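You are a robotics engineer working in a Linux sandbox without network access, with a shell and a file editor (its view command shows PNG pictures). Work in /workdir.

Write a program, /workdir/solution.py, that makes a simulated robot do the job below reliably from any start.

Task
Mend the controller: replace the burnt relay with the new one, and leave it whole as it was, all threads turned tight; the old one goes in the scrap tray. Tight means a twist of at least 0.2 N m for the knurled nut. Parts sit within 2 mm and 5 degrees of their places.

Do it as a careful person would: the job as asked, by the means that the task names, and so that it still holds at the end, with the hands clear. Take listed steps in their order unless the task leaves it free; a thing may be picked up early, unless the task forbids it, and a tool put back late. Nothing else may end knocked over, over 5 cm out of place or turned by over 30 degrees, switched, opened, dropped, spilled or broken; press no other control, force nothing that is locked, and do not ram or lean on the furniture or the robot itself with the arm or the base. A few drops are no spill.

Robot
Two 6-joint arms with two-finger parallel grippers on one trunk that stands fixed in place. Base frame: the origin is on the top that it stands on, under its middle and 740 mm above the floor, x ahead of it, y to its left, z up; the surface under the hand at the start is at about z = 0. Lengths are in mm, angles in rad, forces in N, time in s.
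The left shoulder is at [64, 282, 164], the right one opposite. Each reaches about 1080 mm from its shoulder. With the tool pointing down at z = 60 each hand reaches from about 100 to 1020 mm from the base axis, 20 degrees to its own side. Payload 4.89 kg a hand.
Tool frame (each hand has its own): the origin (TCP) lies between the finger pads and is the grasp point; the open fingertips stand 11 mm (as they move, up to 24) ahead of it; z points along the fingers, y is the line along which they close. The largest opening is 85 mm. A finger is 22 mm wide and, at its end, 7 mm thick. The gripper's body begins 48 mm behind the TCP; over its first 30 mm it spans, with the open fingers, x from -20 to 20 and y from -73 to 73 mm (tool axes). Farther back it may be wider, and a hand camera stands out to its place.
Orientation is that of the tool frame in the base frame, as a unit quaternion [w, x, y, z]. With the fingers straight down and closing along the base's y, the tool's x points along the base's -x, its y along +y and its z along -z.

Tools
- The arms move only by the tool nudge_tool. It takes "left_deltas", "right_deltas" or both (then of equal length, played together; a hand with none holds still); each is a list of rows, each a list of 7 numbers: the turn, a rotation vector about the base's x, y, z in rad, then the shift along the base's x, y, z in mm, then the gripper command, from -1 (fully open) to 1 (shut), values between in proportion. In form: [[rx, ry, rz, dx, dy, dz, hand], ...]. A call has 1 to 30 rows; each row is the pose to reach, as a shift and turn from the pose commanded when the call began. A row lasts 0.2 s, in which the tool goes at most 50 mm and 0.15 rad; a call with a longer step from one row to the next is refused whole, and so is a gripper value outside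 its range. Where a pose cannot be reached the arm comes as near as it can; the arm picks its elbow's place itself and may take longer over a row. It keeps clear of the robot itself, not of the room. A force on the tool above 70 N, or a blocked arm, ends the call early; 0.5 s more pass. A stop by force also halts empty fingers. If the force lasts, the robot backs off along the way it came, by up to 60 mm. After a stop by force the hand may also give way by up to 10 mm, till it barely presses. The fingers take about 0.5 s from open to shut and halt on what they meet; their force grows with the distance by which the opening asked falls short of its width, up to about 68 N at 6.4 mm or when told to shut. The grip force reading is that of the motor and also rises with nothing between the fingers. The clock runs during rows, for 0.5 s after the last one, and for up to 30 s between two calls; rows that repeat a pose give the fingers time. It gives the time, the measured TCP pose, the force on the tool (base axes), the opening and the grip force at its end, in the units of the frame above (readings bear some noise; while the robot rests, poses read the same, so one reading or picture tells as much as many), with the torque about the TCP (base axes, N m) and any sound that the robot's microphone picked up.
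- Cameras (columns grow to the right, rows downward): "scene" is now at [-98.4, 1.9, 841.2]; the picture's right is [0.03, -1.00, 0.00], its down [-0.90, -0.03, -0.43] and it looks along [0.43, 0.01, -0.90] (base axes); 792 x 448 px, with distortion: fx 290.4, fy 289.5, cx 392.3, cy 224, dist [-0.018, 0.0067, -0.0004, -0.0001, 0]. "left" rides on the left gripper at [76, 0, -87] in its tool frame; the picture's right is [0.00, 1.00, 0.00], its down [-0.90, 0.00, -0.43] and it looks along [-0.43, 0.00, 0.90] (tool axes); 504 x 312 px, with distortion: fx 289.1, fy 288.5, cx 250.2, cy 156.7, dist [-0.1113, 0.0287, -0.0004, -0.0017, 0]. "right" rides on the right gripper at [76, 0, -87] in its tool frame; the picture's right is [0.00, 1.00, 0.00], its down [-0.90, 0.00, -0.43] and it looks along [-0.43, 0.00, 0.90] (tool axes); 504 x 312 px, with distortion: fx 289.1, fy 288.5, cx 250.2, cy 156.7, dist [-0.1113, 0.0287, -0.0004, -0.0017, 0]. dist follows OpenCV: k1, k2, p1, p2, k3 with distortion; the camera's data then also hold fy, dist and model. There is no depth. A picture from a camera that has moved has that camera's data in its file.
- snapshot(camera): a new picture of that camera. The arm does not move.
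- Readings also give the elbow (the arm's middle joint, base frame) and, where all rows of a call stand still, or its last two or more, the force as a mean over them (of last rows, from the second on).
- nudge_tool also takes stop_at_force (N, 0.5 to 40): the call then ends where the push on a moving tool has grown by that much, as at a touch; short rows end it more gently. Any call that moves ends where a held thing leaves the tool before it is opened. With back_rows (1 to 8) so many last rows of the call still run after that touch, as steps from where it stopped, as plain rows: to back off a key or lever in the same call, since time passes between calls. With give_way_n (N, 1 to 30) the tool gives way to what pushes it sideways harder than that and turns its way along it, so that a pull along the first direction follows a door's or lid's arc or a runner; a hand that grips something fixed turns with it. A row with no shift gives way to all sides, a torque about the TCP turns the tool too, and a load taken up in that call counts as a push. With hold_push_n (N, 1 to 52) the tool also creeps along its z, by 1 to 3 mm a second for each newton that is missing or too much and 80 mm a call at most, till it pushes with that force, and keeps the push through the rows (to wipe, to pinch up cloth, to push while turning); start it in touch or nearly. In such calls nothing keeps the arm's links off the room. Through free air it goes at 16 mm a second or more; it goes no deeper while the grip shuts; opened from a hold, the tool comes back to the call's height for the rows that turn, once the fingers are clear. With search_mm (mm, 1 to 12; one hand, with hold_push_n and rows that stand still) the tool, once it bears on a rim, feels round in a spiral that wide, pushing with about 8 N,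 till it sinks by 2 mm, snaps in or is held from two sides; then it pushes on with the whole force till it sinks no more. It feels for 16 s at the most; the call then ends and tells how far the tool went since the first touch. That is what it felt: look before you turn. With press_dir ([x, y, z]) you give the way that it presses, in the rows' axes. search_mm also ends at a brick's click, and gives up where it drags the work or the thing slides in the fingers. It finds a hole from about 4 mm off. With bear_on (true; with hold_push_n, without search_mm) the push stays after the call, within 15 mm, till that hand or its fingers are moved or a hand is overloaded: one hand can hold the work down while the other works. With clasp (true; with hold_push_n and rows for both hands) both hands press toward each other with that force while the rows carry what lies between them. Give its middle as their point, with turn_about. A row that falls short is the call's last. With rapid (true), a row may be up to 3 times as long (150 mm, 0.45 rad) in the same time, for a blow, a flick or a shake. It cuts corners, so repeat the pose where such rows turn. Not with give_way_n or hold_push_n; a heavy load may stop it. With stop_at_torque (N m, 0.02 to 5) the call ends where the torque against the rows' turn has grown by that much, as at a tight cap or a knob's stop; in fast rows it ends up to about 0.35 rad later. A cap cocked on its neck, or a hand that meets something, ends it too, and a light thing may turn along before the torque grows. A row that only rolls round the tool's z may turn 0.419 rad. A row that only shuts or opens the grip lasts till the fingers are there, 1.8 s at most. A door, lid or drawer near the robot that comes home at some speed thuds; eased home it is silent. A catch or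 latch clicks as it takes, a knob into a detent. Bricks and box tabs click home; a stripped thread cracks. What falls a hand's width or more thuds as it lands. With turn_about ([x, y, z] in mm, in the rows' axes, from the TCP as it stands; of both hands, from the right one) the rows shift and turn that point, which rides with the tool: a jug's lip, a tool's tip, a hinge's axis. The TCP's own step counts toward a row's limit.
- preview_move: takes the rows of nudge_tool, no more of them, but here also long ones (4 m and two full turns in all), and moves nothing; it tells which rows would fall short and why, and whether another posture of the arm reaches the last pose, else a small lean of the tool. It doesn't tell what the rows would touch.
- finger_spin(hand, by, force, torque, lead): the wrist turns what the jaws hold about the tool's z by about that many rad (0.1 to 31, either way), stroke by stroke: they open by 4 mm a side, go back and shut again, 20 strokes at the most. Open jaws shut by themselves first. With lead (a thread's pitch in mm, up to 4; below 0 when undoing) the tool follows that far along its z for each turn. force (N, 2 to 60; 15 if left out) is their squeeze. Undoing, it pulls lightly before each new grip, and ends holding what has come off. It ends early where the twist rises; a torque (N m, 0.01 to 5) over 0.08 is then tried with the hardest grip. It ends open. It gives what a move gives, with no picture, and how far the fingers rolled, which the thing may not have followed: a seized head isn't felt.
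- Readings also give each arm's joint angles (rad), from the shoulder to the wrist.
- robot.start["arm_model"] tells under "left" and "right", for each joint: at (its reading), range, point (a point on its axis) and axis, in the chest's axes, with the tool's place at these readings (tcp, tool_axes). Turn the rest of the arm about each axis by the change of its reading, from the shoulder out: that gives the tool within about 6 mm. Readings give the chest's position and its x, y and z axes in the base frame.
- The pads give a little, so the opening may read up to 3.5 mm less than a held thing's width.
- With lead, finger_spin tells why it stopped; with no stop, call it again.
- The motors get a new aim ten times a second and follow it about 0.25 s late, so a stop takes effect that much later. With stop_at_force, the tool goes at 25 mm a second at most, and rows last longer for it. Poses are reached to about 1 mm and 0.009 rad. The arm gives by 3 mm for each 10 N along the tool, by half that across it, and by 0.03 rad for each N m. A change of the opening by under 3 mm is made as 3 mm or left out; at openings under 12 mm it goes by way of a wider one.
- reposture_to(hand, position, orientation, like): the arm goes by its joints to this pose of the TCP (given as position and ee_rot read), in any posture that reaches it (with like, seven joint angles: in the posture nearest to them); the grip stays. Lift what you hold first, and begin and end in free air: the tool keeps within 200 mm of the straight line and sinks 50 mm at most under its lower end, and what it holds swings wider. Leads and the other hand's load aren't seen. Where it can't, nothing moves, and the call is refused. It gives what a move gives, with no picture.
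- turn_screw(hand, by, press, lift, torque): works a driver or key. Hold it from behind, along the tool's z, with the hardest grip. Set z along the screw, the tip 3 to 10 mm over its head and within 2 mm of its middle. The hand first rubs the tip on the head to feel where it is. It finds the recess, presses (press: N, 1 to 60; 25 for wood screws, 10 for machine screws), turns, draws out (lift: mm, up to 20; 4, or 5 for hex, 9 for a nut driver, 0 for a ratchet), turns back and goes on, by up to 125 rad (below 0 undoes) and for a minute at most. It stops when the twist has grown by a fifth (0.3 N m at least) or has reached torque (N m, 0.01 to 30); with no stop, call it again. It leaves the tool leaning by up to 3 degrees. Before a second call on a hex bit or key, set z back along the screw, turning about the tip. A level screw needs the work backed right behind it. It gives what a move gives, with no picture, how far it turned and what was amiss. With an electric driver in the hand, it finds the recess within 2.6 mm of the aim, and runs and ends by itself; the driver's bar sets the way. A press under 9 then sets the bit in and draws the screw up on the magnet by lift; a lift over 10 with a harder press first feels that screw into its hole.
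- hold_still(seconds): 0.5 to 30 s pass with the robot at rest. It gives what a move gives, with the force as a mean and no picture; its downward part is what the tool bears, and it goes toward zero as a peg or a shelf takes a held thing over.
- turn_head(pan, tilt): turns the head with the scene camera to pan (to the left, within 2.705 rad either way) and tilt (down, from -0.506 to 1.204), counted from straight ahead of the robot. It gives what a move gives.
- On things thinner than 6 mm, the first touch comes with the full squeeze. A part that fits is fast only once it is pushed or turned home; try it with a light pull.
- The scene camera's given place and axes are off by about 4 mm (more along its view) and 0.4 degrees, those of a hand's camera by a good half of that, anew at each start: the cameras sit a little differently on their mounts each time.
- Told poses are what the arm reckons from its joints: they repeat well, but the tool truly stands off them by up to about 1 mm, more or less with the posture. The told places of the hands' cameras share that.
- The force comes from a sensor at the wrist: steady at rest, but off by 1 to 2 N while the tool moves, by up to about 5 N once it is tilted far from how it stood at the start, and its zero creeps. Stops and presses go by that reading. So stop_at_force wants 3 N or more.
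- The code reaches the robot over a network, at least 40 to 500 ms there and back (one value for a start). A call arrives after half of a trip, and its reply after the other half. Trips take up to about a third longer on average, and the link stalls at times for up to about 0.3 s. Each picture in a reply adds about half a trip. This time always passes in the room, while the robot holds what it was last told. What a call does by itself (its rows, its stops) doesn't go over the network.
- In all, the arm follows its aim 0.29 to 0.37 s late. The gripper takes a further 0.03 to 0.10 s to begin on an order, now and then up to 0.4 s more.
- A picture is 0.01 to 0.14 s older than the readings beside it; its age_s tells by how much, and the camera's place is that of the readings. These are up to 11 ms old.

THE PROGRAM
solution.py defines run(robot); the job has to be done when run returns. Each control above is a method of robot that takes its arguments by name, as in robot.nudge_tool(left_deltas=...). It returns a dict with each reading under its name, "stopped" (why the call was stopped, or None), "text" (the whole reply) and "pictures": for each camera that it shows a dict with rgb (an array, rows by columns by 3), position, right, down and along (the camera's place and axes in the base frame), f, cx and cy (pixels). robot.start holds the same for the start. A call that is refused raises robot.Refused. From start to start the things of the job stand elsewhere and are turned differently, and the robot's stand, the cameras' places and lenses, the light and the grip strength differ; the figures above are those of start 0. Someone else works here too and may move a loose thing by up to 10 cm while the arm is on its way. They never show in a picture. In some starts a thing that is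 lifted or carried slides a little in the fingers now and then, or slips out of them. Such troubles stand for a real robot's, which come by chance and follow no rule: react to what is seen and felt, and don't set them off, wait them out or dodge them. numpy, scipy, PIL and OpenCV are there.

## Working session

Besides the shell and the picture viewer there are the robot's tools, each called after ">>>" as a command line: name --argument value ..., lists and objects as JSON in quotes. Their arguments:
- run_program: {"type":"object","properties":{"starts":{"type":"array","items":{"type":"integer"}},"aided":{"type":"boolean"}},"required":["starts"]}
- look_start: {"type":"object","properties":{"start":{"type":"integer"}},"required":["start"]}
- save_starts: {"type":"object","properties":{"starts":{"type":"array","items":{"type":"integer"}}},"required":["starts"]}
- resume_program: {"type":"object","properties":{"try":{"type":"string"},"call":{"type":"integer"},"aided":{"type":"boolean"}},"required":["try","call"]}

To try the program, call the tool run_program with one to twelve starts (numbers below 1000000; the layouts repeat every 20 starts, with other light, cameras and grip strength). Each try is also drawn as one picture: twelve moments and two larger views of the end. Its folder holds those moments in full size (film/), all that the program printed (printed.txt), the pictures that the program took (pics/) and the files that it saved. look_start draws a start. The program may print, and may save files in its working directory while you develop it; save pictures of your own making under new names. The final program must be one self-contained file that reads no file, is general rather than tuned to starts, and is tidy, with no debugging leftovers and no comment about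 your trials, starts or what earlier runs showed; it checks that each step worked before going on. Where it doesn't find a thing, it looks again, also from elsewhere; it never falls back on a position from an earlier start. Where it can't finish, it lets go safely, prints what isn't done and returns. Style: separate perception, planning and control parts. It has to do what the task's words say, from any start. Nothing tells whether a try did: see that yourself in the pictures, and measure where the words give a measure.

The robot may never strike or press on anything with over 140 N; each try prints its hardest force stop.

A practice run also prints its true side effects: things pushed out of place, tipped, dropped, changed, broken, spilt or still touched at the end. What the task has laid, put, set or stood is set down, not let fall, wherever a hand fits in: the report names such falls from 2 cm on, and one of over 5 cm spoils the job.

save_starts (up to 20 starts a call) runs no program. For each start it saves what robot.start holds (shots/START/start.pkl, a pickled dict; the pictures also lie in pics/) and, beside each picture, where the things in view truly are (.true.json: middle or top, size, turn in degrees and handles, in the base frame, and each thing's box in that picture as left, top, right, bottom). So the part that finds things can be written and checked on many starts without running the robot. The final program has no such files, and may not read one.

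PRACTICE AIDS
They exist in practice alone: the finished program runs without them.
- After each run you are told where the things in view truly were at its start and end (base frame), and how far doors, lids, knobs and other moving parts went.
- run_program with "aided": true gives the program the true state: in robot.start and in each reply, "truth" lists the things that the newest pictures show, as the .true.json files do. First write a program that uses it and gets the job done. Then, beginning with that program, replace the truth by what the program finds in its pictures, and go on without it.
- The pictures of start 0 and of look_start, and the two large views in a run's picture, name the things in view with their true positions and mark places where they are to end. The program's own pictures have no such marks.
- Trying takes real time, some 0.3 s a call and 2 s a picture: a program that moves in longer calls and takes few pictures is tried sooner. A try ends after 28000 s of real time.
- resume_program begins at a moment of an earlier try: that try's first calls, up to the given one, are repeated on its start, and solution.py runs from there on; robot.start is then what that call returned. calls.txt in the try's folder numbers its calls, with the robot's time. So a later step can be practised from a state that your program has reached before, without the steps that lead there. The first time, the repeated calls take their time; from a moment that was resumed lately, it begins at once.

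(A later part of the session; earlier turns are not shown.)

>>> run_program --starts '[100,101,102,103,104,105,106,107,108,109]'

```text
start 100: the program ran to its end; ended at 758 s after 430 calls; force stops 0; side effects: none; picture: runs/048_start100/film.png
truly, at the start (base frame, mm): finned lid middle [270.0, 60.0, 56.0], turned -90.0 degrees; new relay middle [154.0, 68.0, 14.0], turned -125.0 degrees; knurled nut middle [270.0, 132.0, 78.0], turned -90.0 degrees; knurled nut middle [270.0, -12.0, 78.0], turned -90.0 degrees; scrap tray top [254.0, -179.0, 4.0], turned -62.0 degrees; leaflet middle [525.0, 173.0, 133.0], turned -89.0 degrees; parts bin middle [590.0, -305.0, 35.0], turned -91.0 degrees; heat sink middle [560.0, -306.0, 14.0], turned -91.0 degrees; heat sink middle [619.0, -305.0, 14.0], turned -92.0 degrees; capacitor middle [545.0, -428.0, 23.0], turned -88.0 degrees; capacitor middle [588.0, -429.0, 23.0], turned -87.0 degrees; parts bin middle [590.0, -450.0, 35.0], turned -88.0 degrees; capacitor middle [547.0, -474.0, 23.0], turned -90.0 degrees; controller base middle [270.0, 60.0, 44.0], turned -90.0 degrees; capacitor middle [590.0, -474.0, 23.0], turned -88.0 degrees
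truly, at the end (base frame, mm): finned lid middle [270.0, 61.0, 55.0], turned -90.0 degrees; knurled nut middle [270.0, 132.0, 78.0], turned 92.0 degrees; knurled nut middle [270.0, -12.0, 78.0], turned -152.0 degrees; burnt relay middle [254.0, -180.0, 21.0], turned -90.0 degrees; scrap tray top [254.0, -179.0, 4.0], turned -62.0 degrees; capacitor middle [547.0, -474.0, 23.0], turned -90.0 degrees; capacitor middle [545.0, -428.0, 23.0], turned -88.0 degrees; capacitor middle [590.0, -474.0, 23.0], turned -88.0 degrees; parts bin middle [590.0, -450.0, 35.0], turned -88.0 degrees; capacitor middle [588.0, -429.0, 23.0], turned -87.0 degrees; heat sink middle [560.0, -306.0, 14.0], turned -91.0 degrees; parts bin middle [590.0, -305.0, 35.0], turned -91.0 degrees; heat sink middle [619.0, -305.0, 14.0], turned -92.0 degrees; leaflet middle [525.0, 173.0, 133.0], turned -89.0 degrees
Trying again: the new relay slipped out of the fingers.
A nut is tight at 0.41 N m.
A nut is tight at 0.45 N m.
The relay is replaced and the controller is closed and tight.

start 101: the program ran to its end; ended at 803 s after 444 calls; force stops 0; side effects: none; picture: runs/048_start101/film.png
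truly, at the start (base frame, mm): finned lid middle [270.0, 60.0, 56.0], turned -90.0 degrees; new relay middle [393.0, -4.0, 14.0], turned 10.0 degrees; knurled nut middle [270.0, 132.0, 78.0], turned -90.0 degrees; knurled nut middle [270.0, -12.0, 78.0], turned -90.0 degrees; scrap tray top [298.0, -183.0, 4.0], turned -66.0 degrees; parts bin middle [590.0, -305.0, 35.0], turned -91.0 degrees; heat sink middle [560.0, -306.0, 14.0], turned -91.0 degrees; leaflet middle [547.0, 73.0, 133.0], turned -88.0 degrees; heat sink middle [619.0, -305.0, 14.0], turned -92.0 degrees; capacitor middle [545.0, -428.0, 23.0], turned -88.0 degrees; capacitor middle [588.0, -429.0, 23.0], turned -87.0 degrees; scrap tray middle [298.0, -183.0, 11.0], turned -66.0 degrees; parts bin middle [590.0, -450.0, 35.0], turned -88.0 degrees; capacitor middle [547.0, -474.0, 23.0], turned -90.0 degrees; capacitor middle [590.0, -474.0, 23.0], turned -88.0 degrees
truly, at the end (base frame, mm): finned lid middle [270.0, 60.0, 55.0], turned -90.0 degrees; knurled nut middle [270.0, 132.0, 78.0], turned -168.0 degrees; knurled nut middle [270.0, -12.0, 78.0], turned -154.0 degrees; burnt relay middle [298.0, -182.0, 21.0], turned -90.0 degrees; scrap tray top [298.0, -183.0, 4.0], turned -66.0 degrees; capacitor middle [547.0, -474.0, 23.0], turned -90.0 degrees; capacitor middle [545.0, -428.0, 23.0], turned -88.0 degrees; capacitor middle [590.0, -474.0, 23.0], turned -88.0 degrees; capacitor middle [588.0, -429.0, 23.0], turned -87.0 degrees; parts bin middle [590.0, -450.0, 35.0], turned -88.0 degrees; heat sink middle [560.0, -306.0, 14.0], turned -91.0 degrees; parts bin middle [590.0, -305.0, 35.0], turned -91.0 degrees; heat sink middle [619.0, -305.0, 14.0], turned -92.0 degrees
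A nut is tight at 0.44 N m.
A nut is tight at 0.41 N m.
The relay is replaced and the controller is closed and tight.

start 102: the program ran to its end; ended at 765 s after 400 calls; force stops 0; side effects: none; picture: runs/048_start102/film.png
truly, at the start (base frame, mm): finned lid middle [320.0, 60.0, 56.0], turned -90.0 degrees; new relay middle [226.0, 230.0, 14.0], turned -178.0 degrees; knurled nut middle [320.0, 132.0, 78.0], turned -90.0 degrees; knurled nut middle [320.0, -12.0, 78.0], turned -90.0 degrees; scrap tray top [438.0, 114.0, 4.0], turned 98.0 degrees; leaflet middle [616.0, 19.0, 133.0], turned -92.0 degrees; heat sink middle [610.0, -306.0, 14.0], turned -91.0 degrees; parts bin middle [640.0, -305.0, 35.0], turned -91.0 degrees; heat sink middle [669.0, -305.0, 14.0], turned -92.0 degrees; capacitor middle [595.0, -428.0, 23.0], turned -88.0 degrees; scrap tray middle [438.0, 114.0, 11.0], turned 98.0 degrees; capacitor middle [638.0, -429.0, 23.0], turned -87.0 degrees; controller base middle [320.0, 60.0, 44.0], turned -90.0 degrees; parts bin middle [640.0, -450.0, 35.0], turned -88.0 degrees; capacitor middle [597.0, -474.0, 23.0], turned -90.0 degrees; capacitor middle [640.0, -474.0, 23.0], turned -88.0 degrees
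truly, at the end (base frame, mm): finned lid middle [319.0, 60.0, 55.0], turned -90.0 degrees; knurled nut middle [320.0, 132.0, 78.0], turned -37.0 degrees; knurled nut middle [320.0, -12.0, 78.0], turned -41.0 degrees; burnt relay middle [437.0, 114.0, 21.0], turned -90.0 degrees; scrap tray top [438.0, 114.0, 4.0], turned 98.0 degrees; capacitor middle [597.0, -474.0, 23.0], turned -90.0 degrees; capacitor middle [595.0, -428.0, 23.0], turned -88.0 degrees; capacitor middle [640.0, -474.0, 23.0], turned -88.0 degrees; capacitor middle [638.0, -429.0, 23.0], turned -87.0 degrees; parts bin middle [640.0, -450.0, 35.0], turned -88.0 degrees; heat sink middle [610.0, -306.0, 14.0], turned -91.0 degrees; parts bin middle [640.0, -305.0, 35.0], turned -91.0 degrees
A nut is tight at 0.50 N m.
A nut is tight at 0.36 N m.
The relay is replaced and the controller is closed and tight.

start 103: the program ran to its end; ended at 778 s after 432 calls; force stops 0; side effects: none; picture: runs/048_start103/film.png
truly, at the start (base frame, mm): finned lid middle [320.0, 110.0, 56.0], turned -90.0 degrees; new relay middle [428.0, 80.0, 14.0], turned -179.0 degrees; knurled nut middle [320.0, 182.0, 78.0], turned -90.0 degrees; knurled nut middle [320.0, 38.0, 78.0], turned -90.0 degrees; scrap tray top [392.0, -162.0, 4.0], turned -115.0 degrees; leaflet middle [596.0, 182.0, 133.0], turned -85.0 degrees; heat sink middle [610.0, -256.0, 14.0], turned -91.0 degrees; parts bin middle [640.0, -255.0, 35.0], turned -91.0 degrees; heat sink middle [669.0, -255.0, 14.0], turned -92.0 degrees; scrap tray middle [392.0, -162.0, 11.0], turned -115.0 degrees; capacitor middle [595.0, -378.0, 23.0], turned -88.0 degrees; capacitor middle [638.0, -378.0, 23.0], turned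 -87.0 degrees; tray middle [1040.0, 470.0, 71.0], turned 90.0 degrees; parts bin middle [640.0, -400.0, 35.0], turned -88.0 degrees; capacitor middle [597.0, -424.0, 23.0], turned -90.0 degrees; capacitor middle [640.0, -423.0, 23.0], turned -88.0 degrees
truly, at the end (base frame, mm): finned lid middle [320.0, 110.0, 55.0], turned -90.0 degrees; knurled nut middle [320.0, 182.0, 78.0], turned 43.0 degrees; knurled nut middle [320.0, 38.0, 78.0], turned 170.0 degrees; burnt relay middle [392.0, -160.0, 21.0], turned -90.0 degrees; scrap tray top [392.0, -162.0, 4.0], turned -115.0 degrees; capacitor middle [597.0, -424.0, 23.0], turned -90.0 degrees; capacitor middle [595.0, -378.0, 23.0], turned -88.0 degrees; capacitor middle [640.0, -423.0, 23.0], turned -88.0 degrees; parts bin middle [640.0, -400.0, 35.0], turned -88.0 degrees; capacitor middle [638.0, -378.0, 23.0], turned -87.0 degrees
A nut is tight at 0.37 N m.
A nut is tight at 0.38 N m.
The relay is replaced and the controller is closed and tight.

start 104: the program ran to its end; ended at 585 s after 302 calls; force stops 0; side effects: cu nut0 on the floor; picture: runs/048_start104/film.png
truly, at the start (base frame, mm): finned lid middle [320.0, 110.0, 56.0], turned -90.0 degrees; new relay middle [471.0, 261.0, 14.0], turned 28.0 degrees; knurled nut middle [320.0, 182.0, 78.0], turned -90.0 degrees; knurled nut middle [320.0, 38.0, 78.0], turned -90.0 degrees; scrap tray top [333.0, -191.0, 4.0], turned -71.0 degrees; heat sink middle [610.0, -256.0, 14.0], turned -91.0 degrees; leaflet middle [640.0, 214.0, 133.0], turned -88.0 degrees; parts bin middle [640.0, -255.0, 35.0], turned -91.0 degrees; heat sink middle [669.0, -255.0, 14.0], turned -92.0 degrees; scrap tray middle [333.0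, -191.0, 11.0], turned -71.0 degrees; capacitor middle [595.0, -378.0, 23.0], turned -88.0 degrees; capacitor middle [638.0, -379.0, 23.0], turned -87.0 degrees; parts bin middle [640.0, -400.0, 35.0], turned -88.0 degrees; capacitor middle [597.0, -424.0, 23.0], turned -90.0 degrees; capacitor middle [640.0, -424.0, 23.0], turned -88.0 degrees; controller base middle [320.0, 110.0, 44.0], turned -90.0 degrees
truly, at the end (base frame, mm): finned lid middle [320.0, 110.0, 56.0], turned -90.0 degrees; new relay middle [470.0, 200.0, 17.0], turned 87.0 degrees; knurled nut middle [320.0, 38.0, 78.0], turned -90.0 degrees; scrap tray top [333.0, -191.0, 4.0], turned -71.0 degrees; capacitor middle [597.0, -424.0, 23.0], turned -90.0 degrees; capacitor middle [595.0, -378.0, 23.0], turned -88.0 degrees; capacitor middle [640.0, -424.0, 23.0], turned -88.0 degrees; parts bin middle [640.0, -400.0, 35.0], turned -88.0 degrees; capacitor middle [638.0, -379.0, 23.0], turned -87.0 degrees
Trying again: the nut slipped out of the fingers.
Trying again: the nut cannot be found.
Giving up: the nut cannot be found. Not done: take off a nut; take off a nut; take off the lid; take off the bar; find the burnt relay; put the burnt relay in the tray; plug in the new relay; put the bar back; put the lid back; screw a nut tight; screw a nut tight; check the work.

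start 105: the program ran to its end; ended at 805 s after 467 calls; force stops 0; side effects: none; picture: runs/048_start105/film.png
truly, at the start (base frame, mm): finned lid middle [220.0, 60.0, 56.0], turned -90.0 degrees; new relay middle [186.0, 279.0, 14.0], turned -155.0 degrees; knurled nut middle [220.0, 132.0, 78.0], turned -90.0 degrees; knurled nut middle [220.0, -12.0, 78.0], turned -90.0 degrees; scrap tray top [237.0, -203.0, 4.0], turned -80.0 degrees; leaflet middle [484.0, 146.0, 133.0], turned -92.0 degrees; parts bin middle [540.0, -305.0, 35.0], turned -91.0 degrees; heat sink middle [569.0, -305.0, 14.0], turned -92.0 degrees; heat sink middle [510.0, -306.0, 14.0], turned -91.0 degrees; controller base middle [220.0, 60.0, 44.0], turned -90.0 degrees; capacitor middle [538.0, -428.0, 23.0], turned -87.0 degrees; capacitor middle [495.0, -428.0, 23.0], turned -88.0 degrees
truly, at the end (base frame, mm): finned lid middle [220.0, 61.0, 55.0], turned -90.0 degrees; knurled nut middle [220.0, 132.0, 78.0], turned 140.0 degrees; knurled nut middle [220.0, -12.0, 78.0], turned -37.0 degrees; burnt relay middle [238.0, -204.0, 21.0], turned -90.0 degrees; scrap tray top [237.0, -203.0, 4.0], turned -80.0 degrees; capacitor middle [497.0, -474.0, 23.0], turned -90.0 degrees; capacitor middle [495.0, -428.0, 23.0], turned -88.0 degrees; capacitor middle [540.0, -473.0, 23.0], turned -88.0 degrees; parts bin middle [540.0, -450.0, 35.0], turned -88.0 degrees; capacitor middle [538.0, -428.0, 23.0], turned -87.0 degrees; heat sink middle [510.0, -306.0, 14.0], turned -91.0 degrees; parts bin middle [540.0, -305.0, 35.0], turned -91.0 degrees; heat sink middle [569.0, -305.0, 14.0], turned -92.0 degrees
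A nut is tight at 0.39 N m.
A nut is tight at 0.39 N m.
The relay is replaced and the controller is closed and tight.

start 106: the program ran to its end; ended at 822 s after 474 calls; force stops 0; side effects: none; picture: runs/048_start106/film.png
truly, at the start (base frame, mm): finned lid middle [270.0, 110.0, 56.0], turned -90.0 degrees; knurled nut middle [270.0, 182.0, 78.0], turned -90.0 degrees; knurled nut middle [270.0, 38.0, 78.0], turned -90.0 degrees; scrap tray top [339.0, -86.0, 4.0], turned -78.0 degrees; leaflet middle [554.0, 60.0, 133.0], turned -86.0 degrees; parts bin middle [590.0, -255.0, 35.0], turned -91.0 degrees; heat sink middle [560.0, -256.0, 14.0], turned -91.0 degrees; heat sink middle [619.0, -255.0, 14.0], turned -92.0 degrees; scrap tray middle [339.0, -86.0, 11.0], turned -78.0 degrees
truly, at the end (base frame, mm): finned lid middle [269.0, 111.0, 55.0], turned -90.0 degrees; knurled nut middle [270.0, 182.0, 78.0], turned -149.0 degrees; knurled nut middle [270.0, 38.0, 78.0], turned -130.0 degrees; burnt relay middle [339.0, -85.0, 21.0], turned -90.0 degrees; scrap tray top [339.0, -86.0, 4.0], turned -78.0 degrees; capacitor middle [547.0, -424.0, 23.0], turned -90.0 degrees; capacitor middle [545.0, -378.0, 23.0], turned -88.0 degrees; capacitor middle [590.0, -423.0, 23.0], turned -88.0 degrees; parts bin middle [590.0, -400.0, 35.0], turned -88.0 degrees; capacitor middle [588.0, -378.0, 23.0], turned -87.0 degrees; heat sink middle [560.0, -256.0, 14.0], turned -91.0 degrees
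A nut is tight at 0.37 N m.
A nut is tight at 0.38 N m.
The relay is replaced and the controller is closed and tight.

start 107: the program ran to its end; ended at 756 s after 398 calls; force stops 0; side effects: none; picture: runs/048_start107/film.png
truly, at the start (base frame, mm): finned lid middle [320.0, 110.0, 56.0], turned -90.0 degrees; new relay middle [427.0, 173.0, 14.0], turned -88.0 degrees; knurled nut middle [320.0, 182.0, 78.0], turned -90.0 degrees; knurled nut middle [320.0, 38.0, 78.0], turned -90.0 degrees; scrap tray top [374.0, -128.0, 4.0], turned -101.0 degrees; scrap tray middle [374.0, -128.0, 11.0], turned -101.0 degrees; leaflet middle [613.0, 149.0, 133.0], turned -84.0 degrees; heat sink middle [610.0, -256.0, 14.0], turned -91.0 degrees; parts bin middle [640.0, -255.0, 35.0], turned -91.0 degrees; controller base middle [320.0, 110.0, 44.0], turned -90.0 degrees; heat sink middle [669.0, -255.0, 14.0], turned -92.0 degrees
truly, at the end (base frame, mm): finned lid middle [319.0, 110.0, 55.0], turned -90.0 degrees; knurled nut middle [320.0, 182.0, 78.0], turned 61.0 degrees; knurled nut middle [320.0, 38.0, 78.0], turned -37.0 degrees; burnt relay middle [375.0, -127.0, 21.0], turned -90.0 degrees; scrap tray top [374.0, -128.0, 4.0], turned -101.0 degrees; capacitor middle [597.0, -424.0, 23.0], turned -90.0 degrees; capacitor middle [595.0, -378.0, 23.0], turned -88.0 degrees; capacitor middle [640.0, -423.0, 23.0], turned -88.0 degrees; parts bin middle [640.0, -400.0, 35.0], turned -88.0 degrees; capacitor middle [638.0, -378.0, 23.0], turned -87.0 degrees
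A nut is tight at 0.40 N m.
A nut is tight at 0.39 N m.
The relay is replaced and the controller is closed and tight.

start 108: the program ran to its end; ended at 904 s after 427 calls; force stops 0; side effects: none; picture: runs/048_start108/film.png
truly, at the start (base frame, mm): finned lid middle [270.0, 60.0, 56.0], turned -90.0 degrees; new relay middle [373.0, 333.0, 14.0], turned -141.0 degrees; knurled nut middle [270.0, 132.0, 78.0], turned -90.0 degrees; knurled nut middle [270.0, -12.0, 78.0], turned -90.0 degrees; scrap tray top [250.0, -171.0, 4.0], turned -99.0 degrees; leaflet middle [546.0, -6.0, 133.0], turned -92.0 degrees; parts bin middle [590.0, -305.0, 35.0], turned -91.0 degrees; heat sink middle [560.0, -306.0, 14.0], turned -91.0 degrees; heat sink middle [619.0, -305.0, 14.0], turned -92.0 degrees; capacitor middle [545.0, -428.0, 23.0], turned -88.0 degrees; capacitor middle [588.0, -428.0, 23.0], turned -87.0 degrees; tray middle [990.0, 150.0, 71.0], turned 90.0 degrees; parts bin middle [590.0, -450.0, 35.0], turned -88.0 degrees; scrap tray middle [250.0, -171.0, 11.0], turned -99.0 degrees
truly, at the end (base frame, mm): finned lid middle [270.0, 60.0, 55.0], turned -90.0 degrees; knurled nut middle [270.0, 132.0, 78.0], turned -71.0 degrees; knurled nut middle [270.0, -12.0, 78.0], turned -138.0 degrees; burnt relay middle [250.0, -170.0, 21.0], turned -90.0 degrees; scrap tray top [250.0, -171.0, 4.0], turned -99.0 degrees; capacitor middle [547.0, -474.0, 23.0], turned -90.0 degrees; capacitor middle [545.0, -428.0, 23.0], turned -88.0 degrees; capacitor middle [590.0, -473.0, 23.0], turned -88.0 degrees; capacitor middle [588.0, -428.0, 23.0], turned -87.0 degrees; parts bin middle [590.0, -450.0, 35.0], turned -88.0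 degrees; heat sink middle [560.0, -306.0, 14.0], turned -91.0 degrees; parts bin middle [590.0, -305.0, 35.0], turned -91.0 degrees; heat sink middle [619.0, -305.0, 14.0], turned -92.0 degrees
A nut is tight at 0.40 N m.
A nut is tight at 0.36 N m.
The relay is replaced and the controller is closed and tight.

start 109: the program ran to its end; ended at 800 s after 435 calls; force stops 0; side effects: none; picture: runs/048_start109/film.png
truly, at the start (base frame, mm): finned lid middle [270.0, 60.0, 56.0], turned -90.0 degrees; new relay middle [329.0, 314.0, 14.0], turned -131.0 degrees; knurled nut middle [270.0, 132.0, 78.0], turned -90.0 degrees; knurled nut middle [270.0, -12.0, 78.0], turned -90.0 degrees; scrap tray top [336.0, -135.0, 4.0], turned -87.0 degrees; leaflet middle [579.0, 158.0, 133.0], turned -86.0 degrees; parts bin middle [590.0, -305.0, 35.0], turned -91.0 degrees; heat sink middle [560.0, -306.0, 14.0], turned -91.0 degrees; heat sink middle [619.0, -305.0, 14.0], turned -92.0 degrees; scrap tray middle [336.0, -135.0, 11.0], turned -87.0 degrees; capacitor middle [588.0, -429.0, 23.0], turned -87.0 degrees; capacitor middle [545.0, -428.0, 23.0], turned -88.0 degrees; parts bin middle [590.0, -450.0, 35.0], turned -88.0 degrees; capacitor middle [590.0, -474.0, 23.0], turned -88.0 degrees; capacitor middle [547.0, -474.0, 23.0], turned -90.0 degrees
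truly, at the end (base frame, mm): finned lid middle [269.0, 61.0, 55.0], turned -90.0 degrees; knurled nut middle [270.0, 132.0, 78.0], turned -58.0 degrees; knurled nut middle [270.0, -12.0, 78.0], turned -48.0 degrees; burnt relay middle [335.0, -124.0, 21.0], turned -90.0 degrees; scrap tray top [336.0, -135.0, 4.0], turned -87.0 degrees; capacitor middle [547.0, -474.0, 23.0], turned -90.0 degrees; capacitor middle [545.0, -428.0, 23.0], turned -88.0 degrees; capacitor middle [590.0, -474.0, 23.0], turned -88.0 degrees; parts bin middle [590.0, -450.0, 35.0], turned -88.0 degrees; capacitor middle [588.0, -429.0, 23.0], turned -87.0 degrees; heat sink middle [560.0, -306.0, 14.0], turned -91.0 degrees; parts bin middle [590.0, -305.0, 35.0], turned -91.0 degrees; heat sink middle [619.0, -305.0, 14.0], turned -92.0 degrees
A nut is tight at 0.36 N m.
A nut is tight at 0.38 N m.
The relay is replaced and the controller is closed and tight.
```

```bash
cd /workdir && cmp solution.py dev/final_048.py && echo same && ls runs | tail -15 && cat runs/048_start104/printed.txt | tail -30
```

```text
same
046_start85
046_start86
046_start90
046_start99
047_start78
048_start100
048_start101
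048_start102
048_start103
048_start104
048_start105
048_start106
048_start107
048_start108
048_start109
Trying again: the nut slipped out of the fingers.
Trying again: the nut cannot be found.
Giving up: the nut cannot be found. Not done: take off a nut; take off a nut; take off the lid; take off the bar; find the burnt relay; put the burnt relay in the tray; plug in the new relay; put the bar back; put the lid back; screw a nut tight; screw a nut tight; check the work.
```

View /workdir/runs/048_start104/film.png

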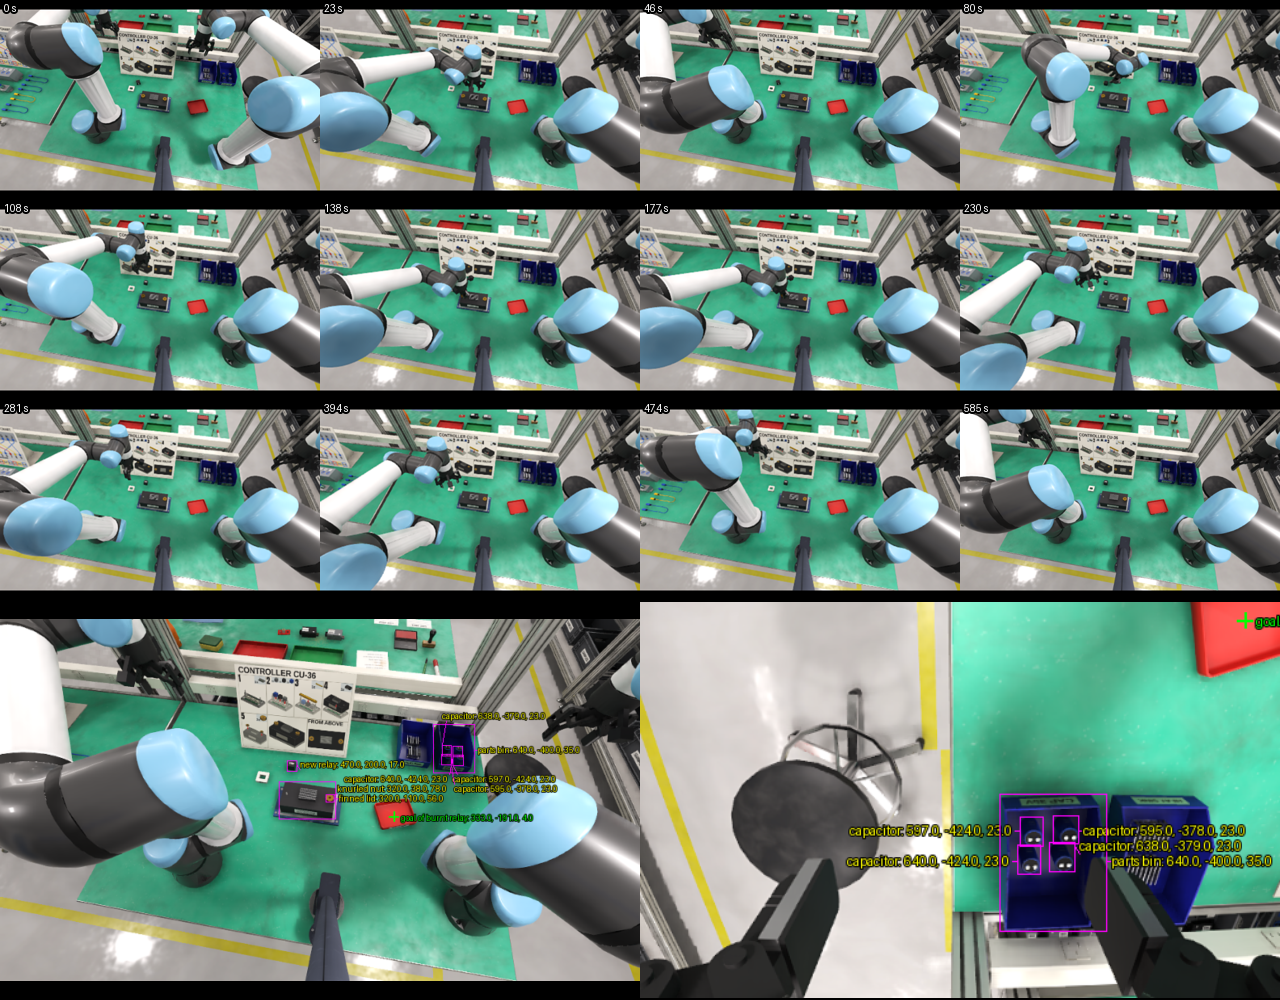

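```bash
cd /workdir && ls runs/048_start104; wc -l runs/048_start104/calls.txt; awk '{print substr($0,1,220)}' runs/048_start104/calls.txt | sed -n 55,110p
```

```text
calls.txt
film
film.png
pics
printed.txt
solution.py
302 runs/048_start104/calls.txt
55 90.4 s preview_move
56 95.0 s nudge_tool
57 95.3 s snapshot
58 96.6 s nudge_tool
59 98.3 s nudge_tool
60 100.3 s nudge_tool
61 101.7 s nudge_tool
62 103.6 s nudge_tool
63 104.0 s preview_move
64 107.5 s nudge_tool
65 107.8 s snapshot
66 111.5 s nudge_tool
67 111.8 s snapshot
68 113.5 s nudge_tool
69 115.2 s nudge_tool
70 116.7 s nudge_tool
71 118.7 s nudge_tool
72 123.3 s nudge_tool
73 124.4 s nudge_tool
74 125.7 s nudge_tool
75 130.1 s nudge_tool
76 132.1 s nudge_tool
77 136.6 s nudge_tool
78 138.1 s nudge_tool
79 139.4 s nudge_tool
80 143.7 s nudge_tool
81 145.7 s nudge_tool
82 150.3 s nudge_tool
83 151.4 s nudge_tool
84 152.7 s nudge_tool
85 157.1 s nudge_tool
86 159.5 s nudge_tool
87 164.0 s nudge_tool
88 165.1 s nudge_tool
89 166.5 s nudge_tool
90 170.8 s nudge_tool
91 172.8 s nudge_tool
92 177.3 s nudge_tool
93 178.5 s nudge_tool
94 179.8 s nudge_tool
95 184.1 s nudge_tool
96 186.2 s nudge_tool
97 190.7 s nudge_tool
98 191.8 s nudge_tool
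99 193.1 s nudge_tool
100 197.5 s nudge_tool
101 199.5 s nudge_tool
102 204.0 s nudge_tool
103 204.3 s snapshot
104 206.1 s nudge_tool
105 206.5 s preview_move
106 206.8 s preview_move
107 208.8 s nudge_tool
108 211.8 s nudge_tool
109 212.1 s preview_move
110 217.2 s nudge_tool
```

View /workdir/runs/048_start107/film.png

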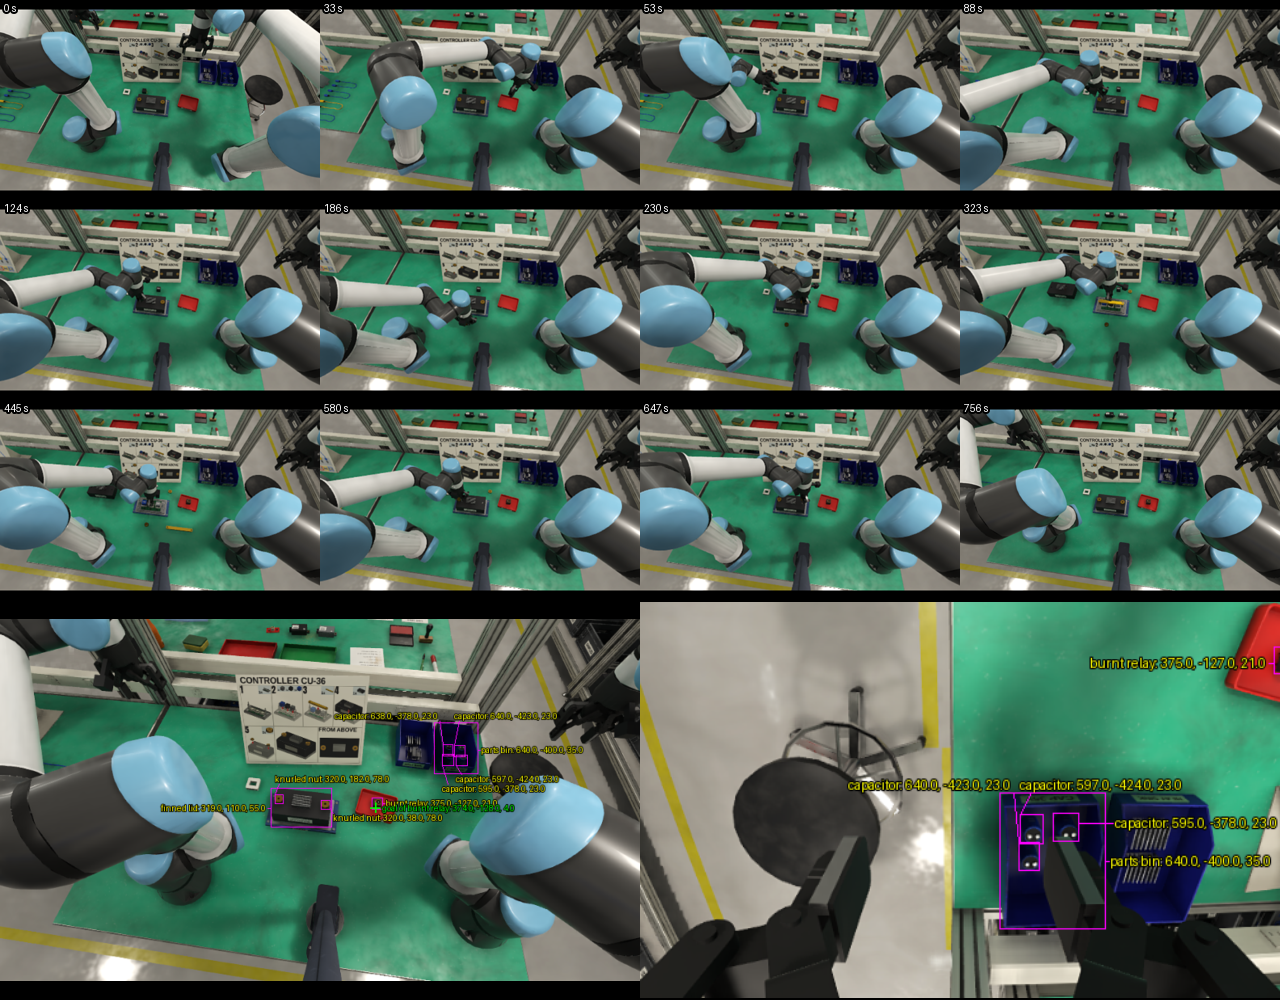

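```bash
cd /workdir && cat dev/src/g_work.py
```

```text
# ======================================================================================
# Handling parts
# ======================================================================================

OVER_PLACE = 22.0       # from where a part is lowered by feel
RELEASE_GAP = 12.0


class Worker:
    """Finds, takes, carries and sets down parts."""

    def __init__(self, robot, parts):
        self.link = Link(robot)
        self.left, self.right = self.link.hands
        self.bench = Bench(parts, self.left.arm.foot, self.right.arm.foot)
        self.busy = {self.left, self.right}         # hands that are not at rest beside the work
        self.chosen = None                          # the tool pose that a hand is being taken to
        self.botched = []                           # those after which something went wrong

    # ---- moving and looking

    def rest(self, hand):
        if hand in self.busy:
            foot = hand.arm.foot
            self.travel(hand, shift(foot[0] + 370, foot[1] + 100 * np.sign(foot[1]), 350) @ DOWN, alone=False)
            self.busy.discard(hand)

    def make_room_for(self, hand):
        self.rest(self.right if hand is self.left else self.left)

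    def route(self, hand, goal):
        width = max(hand.opening, hand.asked_opening)
        return self.bench.route(hand.arm, hand.aim, goal, width, hand.load, hand.load_pose)

    def travel(self, hand, goal, opening=None, alone=True):
        if alone:
            self.make_room_for(hand)
        if opening is not None:
            hand.asked_opening = opening
        self.busy.add(hand)
        hand.go(*self.route(hand, goal), speed=120 if hand.load else 220, rest=1)

    def look(self, hand):
        view = hand.look()
        self.bench.carve(view)
        return view

    def glance(self):
        view = View(self.link.picture("scene"))
        self.bench.carve(view)
        return view

    def overview(self):
        self.rest(self.right)
        self.rest(self.left)
        return self.glance()

    def choose(self, hand, options, part=None, leeway=12):
        """Of tool poses with costs, the best that the hand can take up, touching nothing but the part."""
        heights = self.bench.heights(part)
        rated = []
        for cost, tool in options:
            opening = hand.load_width + RELEASE_GAP if hand.load else part.opening_for(tool) if part else 85
            intrusion = self.bench.intrusion(heights, hand.arm.bulk(tool, opening), 2)
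            failures = sum(alike(tool, other) for other in self.botched)
            if intrusion < leeway and failures < 3 and self.bench.allows(heights, hand.arm, tool):
                if intrusion:
                    cost += 15 * intrusion + 60 * self.bench.crowding(finger_ends(tool, opening), part)
                roll = hand.arm.roll(tool)
                cost += 15 * abs(roll - hand.arm.roll(hand.aim)) + 60 * (abs(roll) > 2.6)
                rated.append((cost + 150 * failures, tool))
        if rated:
            self.make_room_for(hand)
        for tool in cheapest_first(rated)[:12]:
            if self.can_reach(hand, tool):
                self.chosen = tool
                return tool
        return None

    def can_reach(self, hand, tool):
        """Whether the arm can come to the pose, draw back from it and rise."""
        back = tool @ shift(z=-HOVER)
        way_in = self.route(hand, shift(z=OVER_PLACE) @ tool if hand.load else back)
        return hand.reaches([*way_in, tool, back, shift(z=max(200 - back[2, 3], 0)) @ back])

    def look_from(self, options, hands):
        for hand in hands:
            tool = self.choose(hand, [(cost - 2 * min(hand.arm.room(tool), 45), tool) for cost, tool in options])
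            if tool is not None:
                self.travel(hand, tool, None if hand.load else 85)
                self.chosen = None
                return self.look(hand)
        return None

    def look_over(self, place):
        return self.look_from(lookouts(place), self.link.hands)

    def look_around(self, place):
        """Views of the place from several sides, all with the same camera."""
        sides = [lookouts(place, 190, (yaw, yaw - 25, yaw + 25)) for yaw in (-150, -60, 30, 120)]
        for hand in self.link.hands:
            views = [view for options in sides if (view := self.look_from(options, [hand]))]
            if len(views) > 1:
                return views
        return []

    # ---- finding

    def look_alikes(self, part):
        """The other parts in sight that a picture may show in the same colour."""
        def is_alike(other):
            in_sight = not other.fitted or other.name == "lid"
            return other.size == part.size or in_sight and (other.colour == "grey") == (part.colour == "grey")

        placed = [other for other in self.bench.parts if other.pose is not None and not other.fallen]
        return [other for other in placed if other is not part and other.grips and is_alike(other)]

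    def is_other(self, part, pose):
        return is_one_of(self.look_alikes(part), part, pose)

    def spot(self, view, part, near, radius):
        """Look for a part that lies level on the mat; True if its pose is now known."""
        def possible(pose):
            return not part.grips or self.bench.bare_at(place_of(pose), part) and not self.is_other(part, pose)

        pose = find(view, part, near, radius, possible)
        if pose is not None:
            part.pose, part.fallen = pose, False
            self.bench.explain(pose, part.box(), 14)
        return pose is not None

    def spot_anyhow(self, views, part, near):
        """Look for a part that may lie anyhow; True if its pose is now known."""
        likely = [] if part.pose is None else [part.pose]
        likely += [self.bench.controller @ part.seat @ shift(z=z) for z in (0, 8) if part.seat is not None]
        pose = find_anyhow(views, part, near, likely, self.look_alikes(part), self.bench.was_clear)
        if pose is None and part.legs and part.fallen:
            pose = find_perched(views, part, self.bench.perches(part, near))
        if pose is None or self.is_other(part, pose):
            return False
        flat = part.resting(levelled(pose, part.tops), *pose[:2, 3])
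        part.fallen = length(carried(flat - pose, part.shell[0].points)).max() > 3.5
        part.pose = pose if part.fallen else flat
        self.bench.explain(pose, part.box(), 8)
        return True

    def look_for(self, part, place, closely, leads):
        """True if the part shows near the place. Otherwise other places worth a look are added to `leads`."""
        view = None if closely and part.fallen else self.look_over(place)
        if view and not part.fallen and self.spot(view, part, place, 170):
            return True
        views = self.look_around(place) if closely and part.grips else []
        if views and self.spot_anyhow(views, part, place) or any(self.spot(v, part, place, 110) for v in views):
            return True
        for view in filter(None, [view, *views]):
            leads.extend(filter(self.bench.open_at, hints(view, part, place, 220)[:1]))
        return False

    def search(self, part):
        """Look at the last known place, then where the head sees a hint, then all over the bench."""
        near = place_of(self.bench.controller if part.pose is None else part.pose)
        visited, leads = [], []

        def found_at(places):
            while places and len(visited) < 12:
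                place = places.pop(0)
                if all(length(place[:2] - other[:2]) > 35 for other in visited):
                    visited.append(place)
                    if self.look_for(part, place, True, leads):
                        return True
            return False

        if part.pose is not None and found_at([near]):
            return
        from_afar = hints(self.overview(), part, near, 450)
        if found_at([place for place in from_afar if not self.bench.accounts_for(place, part)][:3] + leads):
            return
        for step in np.r_[circle(120, count=6), circle(270, count=12)]:
            if self.look_for(part, near + step, False, leads) or found_at(leads):
                return
        raise Lost(f"the {part.name} cannot be found")

    # ---- taking and setting down

    def pick(self, hand, part, grasps, leeway=12):
        """Take a loose part after a fresh look at it; False if none of the grasps fits."""
        tool, searched = self.choose(hand, grasps(part), part, leeway), False
        for _ in range(6):
            if tool is None:
                return False
            self.travel(hand, tool @ shift(z=-HOVER), part.opening_for(tool))
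            if not part.fallen:
                if not self.spot(self.look(hand), part, place_of(part.pose), 130) and not searched:
                    searched = True
                    self.search(part)
                if part.fallen:
                    raise Trouble(f"the {part.name} does not lie level")
                tool = self.choose(hand, grasps(part), part, leeway)
            if tool is not None and np.less(gap(tool @ shift(z=-HOVER), hand.aim), (20, 20 * DEG)).all():
                self.grasp(hand, part, tool)
                self.lift(hand)
                self.chosen = None
                return True
        raise Trouble(f"the {part.name} does not stay where it was seen")

    def take(self, part):
        """Get a loose part into either hand, in any way. Gives the hand."""
        for leeway, hand in itertools.product((12, 40), self.link.hands):
            if hand.load is part or self.pick(hand, part, any_grasps, leeway):
                return hand
        part.fallen = True
        raise Trouble(f"no hand can get at the {part.name}")

    @staticmethod
    def botch(part, what):
        """The trouble to raise for a failed grasp; a loose part is then looked for afresh."""
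        part.fallen = not part.fitted
        return Trouble(f"{what} the {part.name}")

    def grasp(self, hand, part, tool):
        hand.settle(tool @ shift(z=-38 if part.fallen else -22), speed=150)
        if hand.feel(tool):
            near_side = carried(inv(hand.pose) @ part.pose, part.shell[0].points)[:, 2].min()
            if gap(hand.pose, tool)[0] > 6 and (part.fallen or fingertip(hand.opening) - near_side < 5):
                raise self.botch(part, "the fingers met something on the way to")
            hand.go(hand.aim @ shift(z=-1.5))
        self.close_on(hand, part)

    def close_on(self, hand, part):
        hand.set_opening(0)
        if abs(hand.opening - part.grip_of(hand.pose).width) > 3:
            raise self.botch(part, "the fingers did not get")
        self.note_load(hand, part)

    @staticmethod
    def note_load(hand, part):
        """The closing fingers centre the part and square it up."""
        held, grip, pads = inv(hand.pose) @ part.pose, part.grip_of(hand.pose), 18 * UP
        axis = held[:3, :3] @ grip.axis
        axis *= np.sign(axis[1])
        centred = shift(*axis * (axis @ (pads - carried(held, grip.spot)))) @ held
        hand.load_pose = find_gripped(hand.look(), part, about(pads, turn(*swing(axis, SIDES[1]))) @ centred)
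        hand.load, hand.load_width = part, hand.opening

    def lift(self, hand):
        """Raise the held part, by feel, till it is clear of all around it."""
        part, start = hand.load, hand.aim
        body = carried(part.pose, filled([part.box()]))
        clear = shift(z=max(self.bench.intrusion(self.bench.heights(part), body, 5), 12)) @ start
        if hand.feel(clear, 6) and hand.feel(clear, 7):
            hand.feel(start, 10)
            self.release(hand, part.pose)
            raise self.botch(part, "something holds back")
        part.fitted = False

    @staticmethod
    def check_grip(hand):
        """See how the part sits in the fingers now. Gives the view."""
        view = hand.look()
        hand.load_pose = find_carried(view, hand.load, hand.load_pose)
        return view

    @staticmethod
    def release(hand, pose):
        hand.load.pose, hand.load = pose, None
        hand.set_opening(hand.load_width + RELEASE_GAP)
        hand.settle(hand.aim @ shift(z=-HOVER), speed=150)

    def set_down(self, hand, pose):
        """Lower the held part from above its place till it rests there, and let go."""
        tool = off_the_mat(pose @ inv(hand.load_pose), hand.load_width)
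        hand.go(shift(z=hand.aim[2, 3] - tool[2, 3]) @ tool, speed=150)
        if hand.lower_onto(tool) and hand.pose[2, 3] - tool[2, 3] > 4:
            hand.lower_onto(tool, force=14)
        if hand.pose[2, 3] - tool[2, 3] > 14:
            raise Trouble(f"the {hand.load.name} met something above its place")
        self.release(hand, pose)

    def set_aside(self, hand, attitude=None, next_grasps=grasps_from_above):
        """Set the held part on a free spot of the mat, where the left hand can take it as wanted."""
        part = hand.load
        heights = self.bench.heights(part)

        def free(arm, tool):
            if not self.bench.allows(heights, arm, tool):
                return False
            points = np.concatenate([arm.bulk(tool @ shift(z=-back), hand.load_width + RELEASE_GAP)
                                     for back in (0, HOVER)])
            return self.bench.intrusion(heights, points + 10 * UP, 16) == 0

        attitudes = yawed(laid_flat(part, hand.pose, hand.load_pose) if attitude is None else attitude)
        refused = []
        for pose in self.bench.free_places(part, attitudes, place_of(hand.pose @ hand.load_pose)):
            tool = pose @ inv(hand.load_pose)
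            if sum(gap(pose, other)[0] < 50 for other in refused) > 2 or not free(hand.arm, tool):
                continue
            later = [grasp for _, grasp in next_grasps(replace(part, pose=pose)) if free(self.left.arm, grasp)]
            if not later:
                continue
            if self.can_reach(hand, tool) and any(hand is self.right or self.can_reach(hand, g) for g in later[:3]):
                self.travel(hand, shift(z=OVER_PLACE) @ tool)
                self.check_grip(hand)
                return self.set_down(hand, pose)
            refused.append(pose)
        raise Trouble(f"there is no room to set the {part.name} down")

    def fetch(self, part, grasps=grasps_from_above):
        """Get a loose part into the left hand, moving it to a handier spot first if need be."""
        for _ in range(4):
            if self.pick(self.left, part, grasps):
                return
            self.bench.avoid(part.pose)
            self.set_aside(self.take(part), next_grasps=grasps)
        raise Trouble(f"the left hand cannot get at the {part.name}")

    @staticmethod
    def relax(hand):
        """Stop pushing or pulling, and let go of anything that still sits in the controller."""
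        if gap(hand.aim, hand.pose)[0] > 1.2:
            hand.go(hand.pose, speed=40)
        if hand.load and hand.load.fitted:
            hand.load = None
        if not hand.load and hand.asked_opening < hand.opening - 1:
            hand.set_opening(min(hand.opening + 9, 85))

    def blame(self, trouble):
        """Be slow to choose the last pose again, and never do so if the way there was blocked."""
        if self.chosen is not None:
            blocked = isinstance(trouble, Blocked) or "leant on" in self.link.reply["text"]
            self.botched += [self.chosen] * (3 if blocked else 1)
        self.chosen = None

    def back_off(self):
        """After a step that went wrong: free the fingers and draw them clear of the work."""
        for hand in self.busy:
            self.relax(hand)
            if hand.aim[2, 3] < 150:
                hand.feel(shift(z=45) @ hand.aim if hand.load else hand.aim @ shift(z=-45), 15)

    def empty_hands(self):
        for hand in self.link.hands:
            if hand.load:
                self.set_aside(hand)
```

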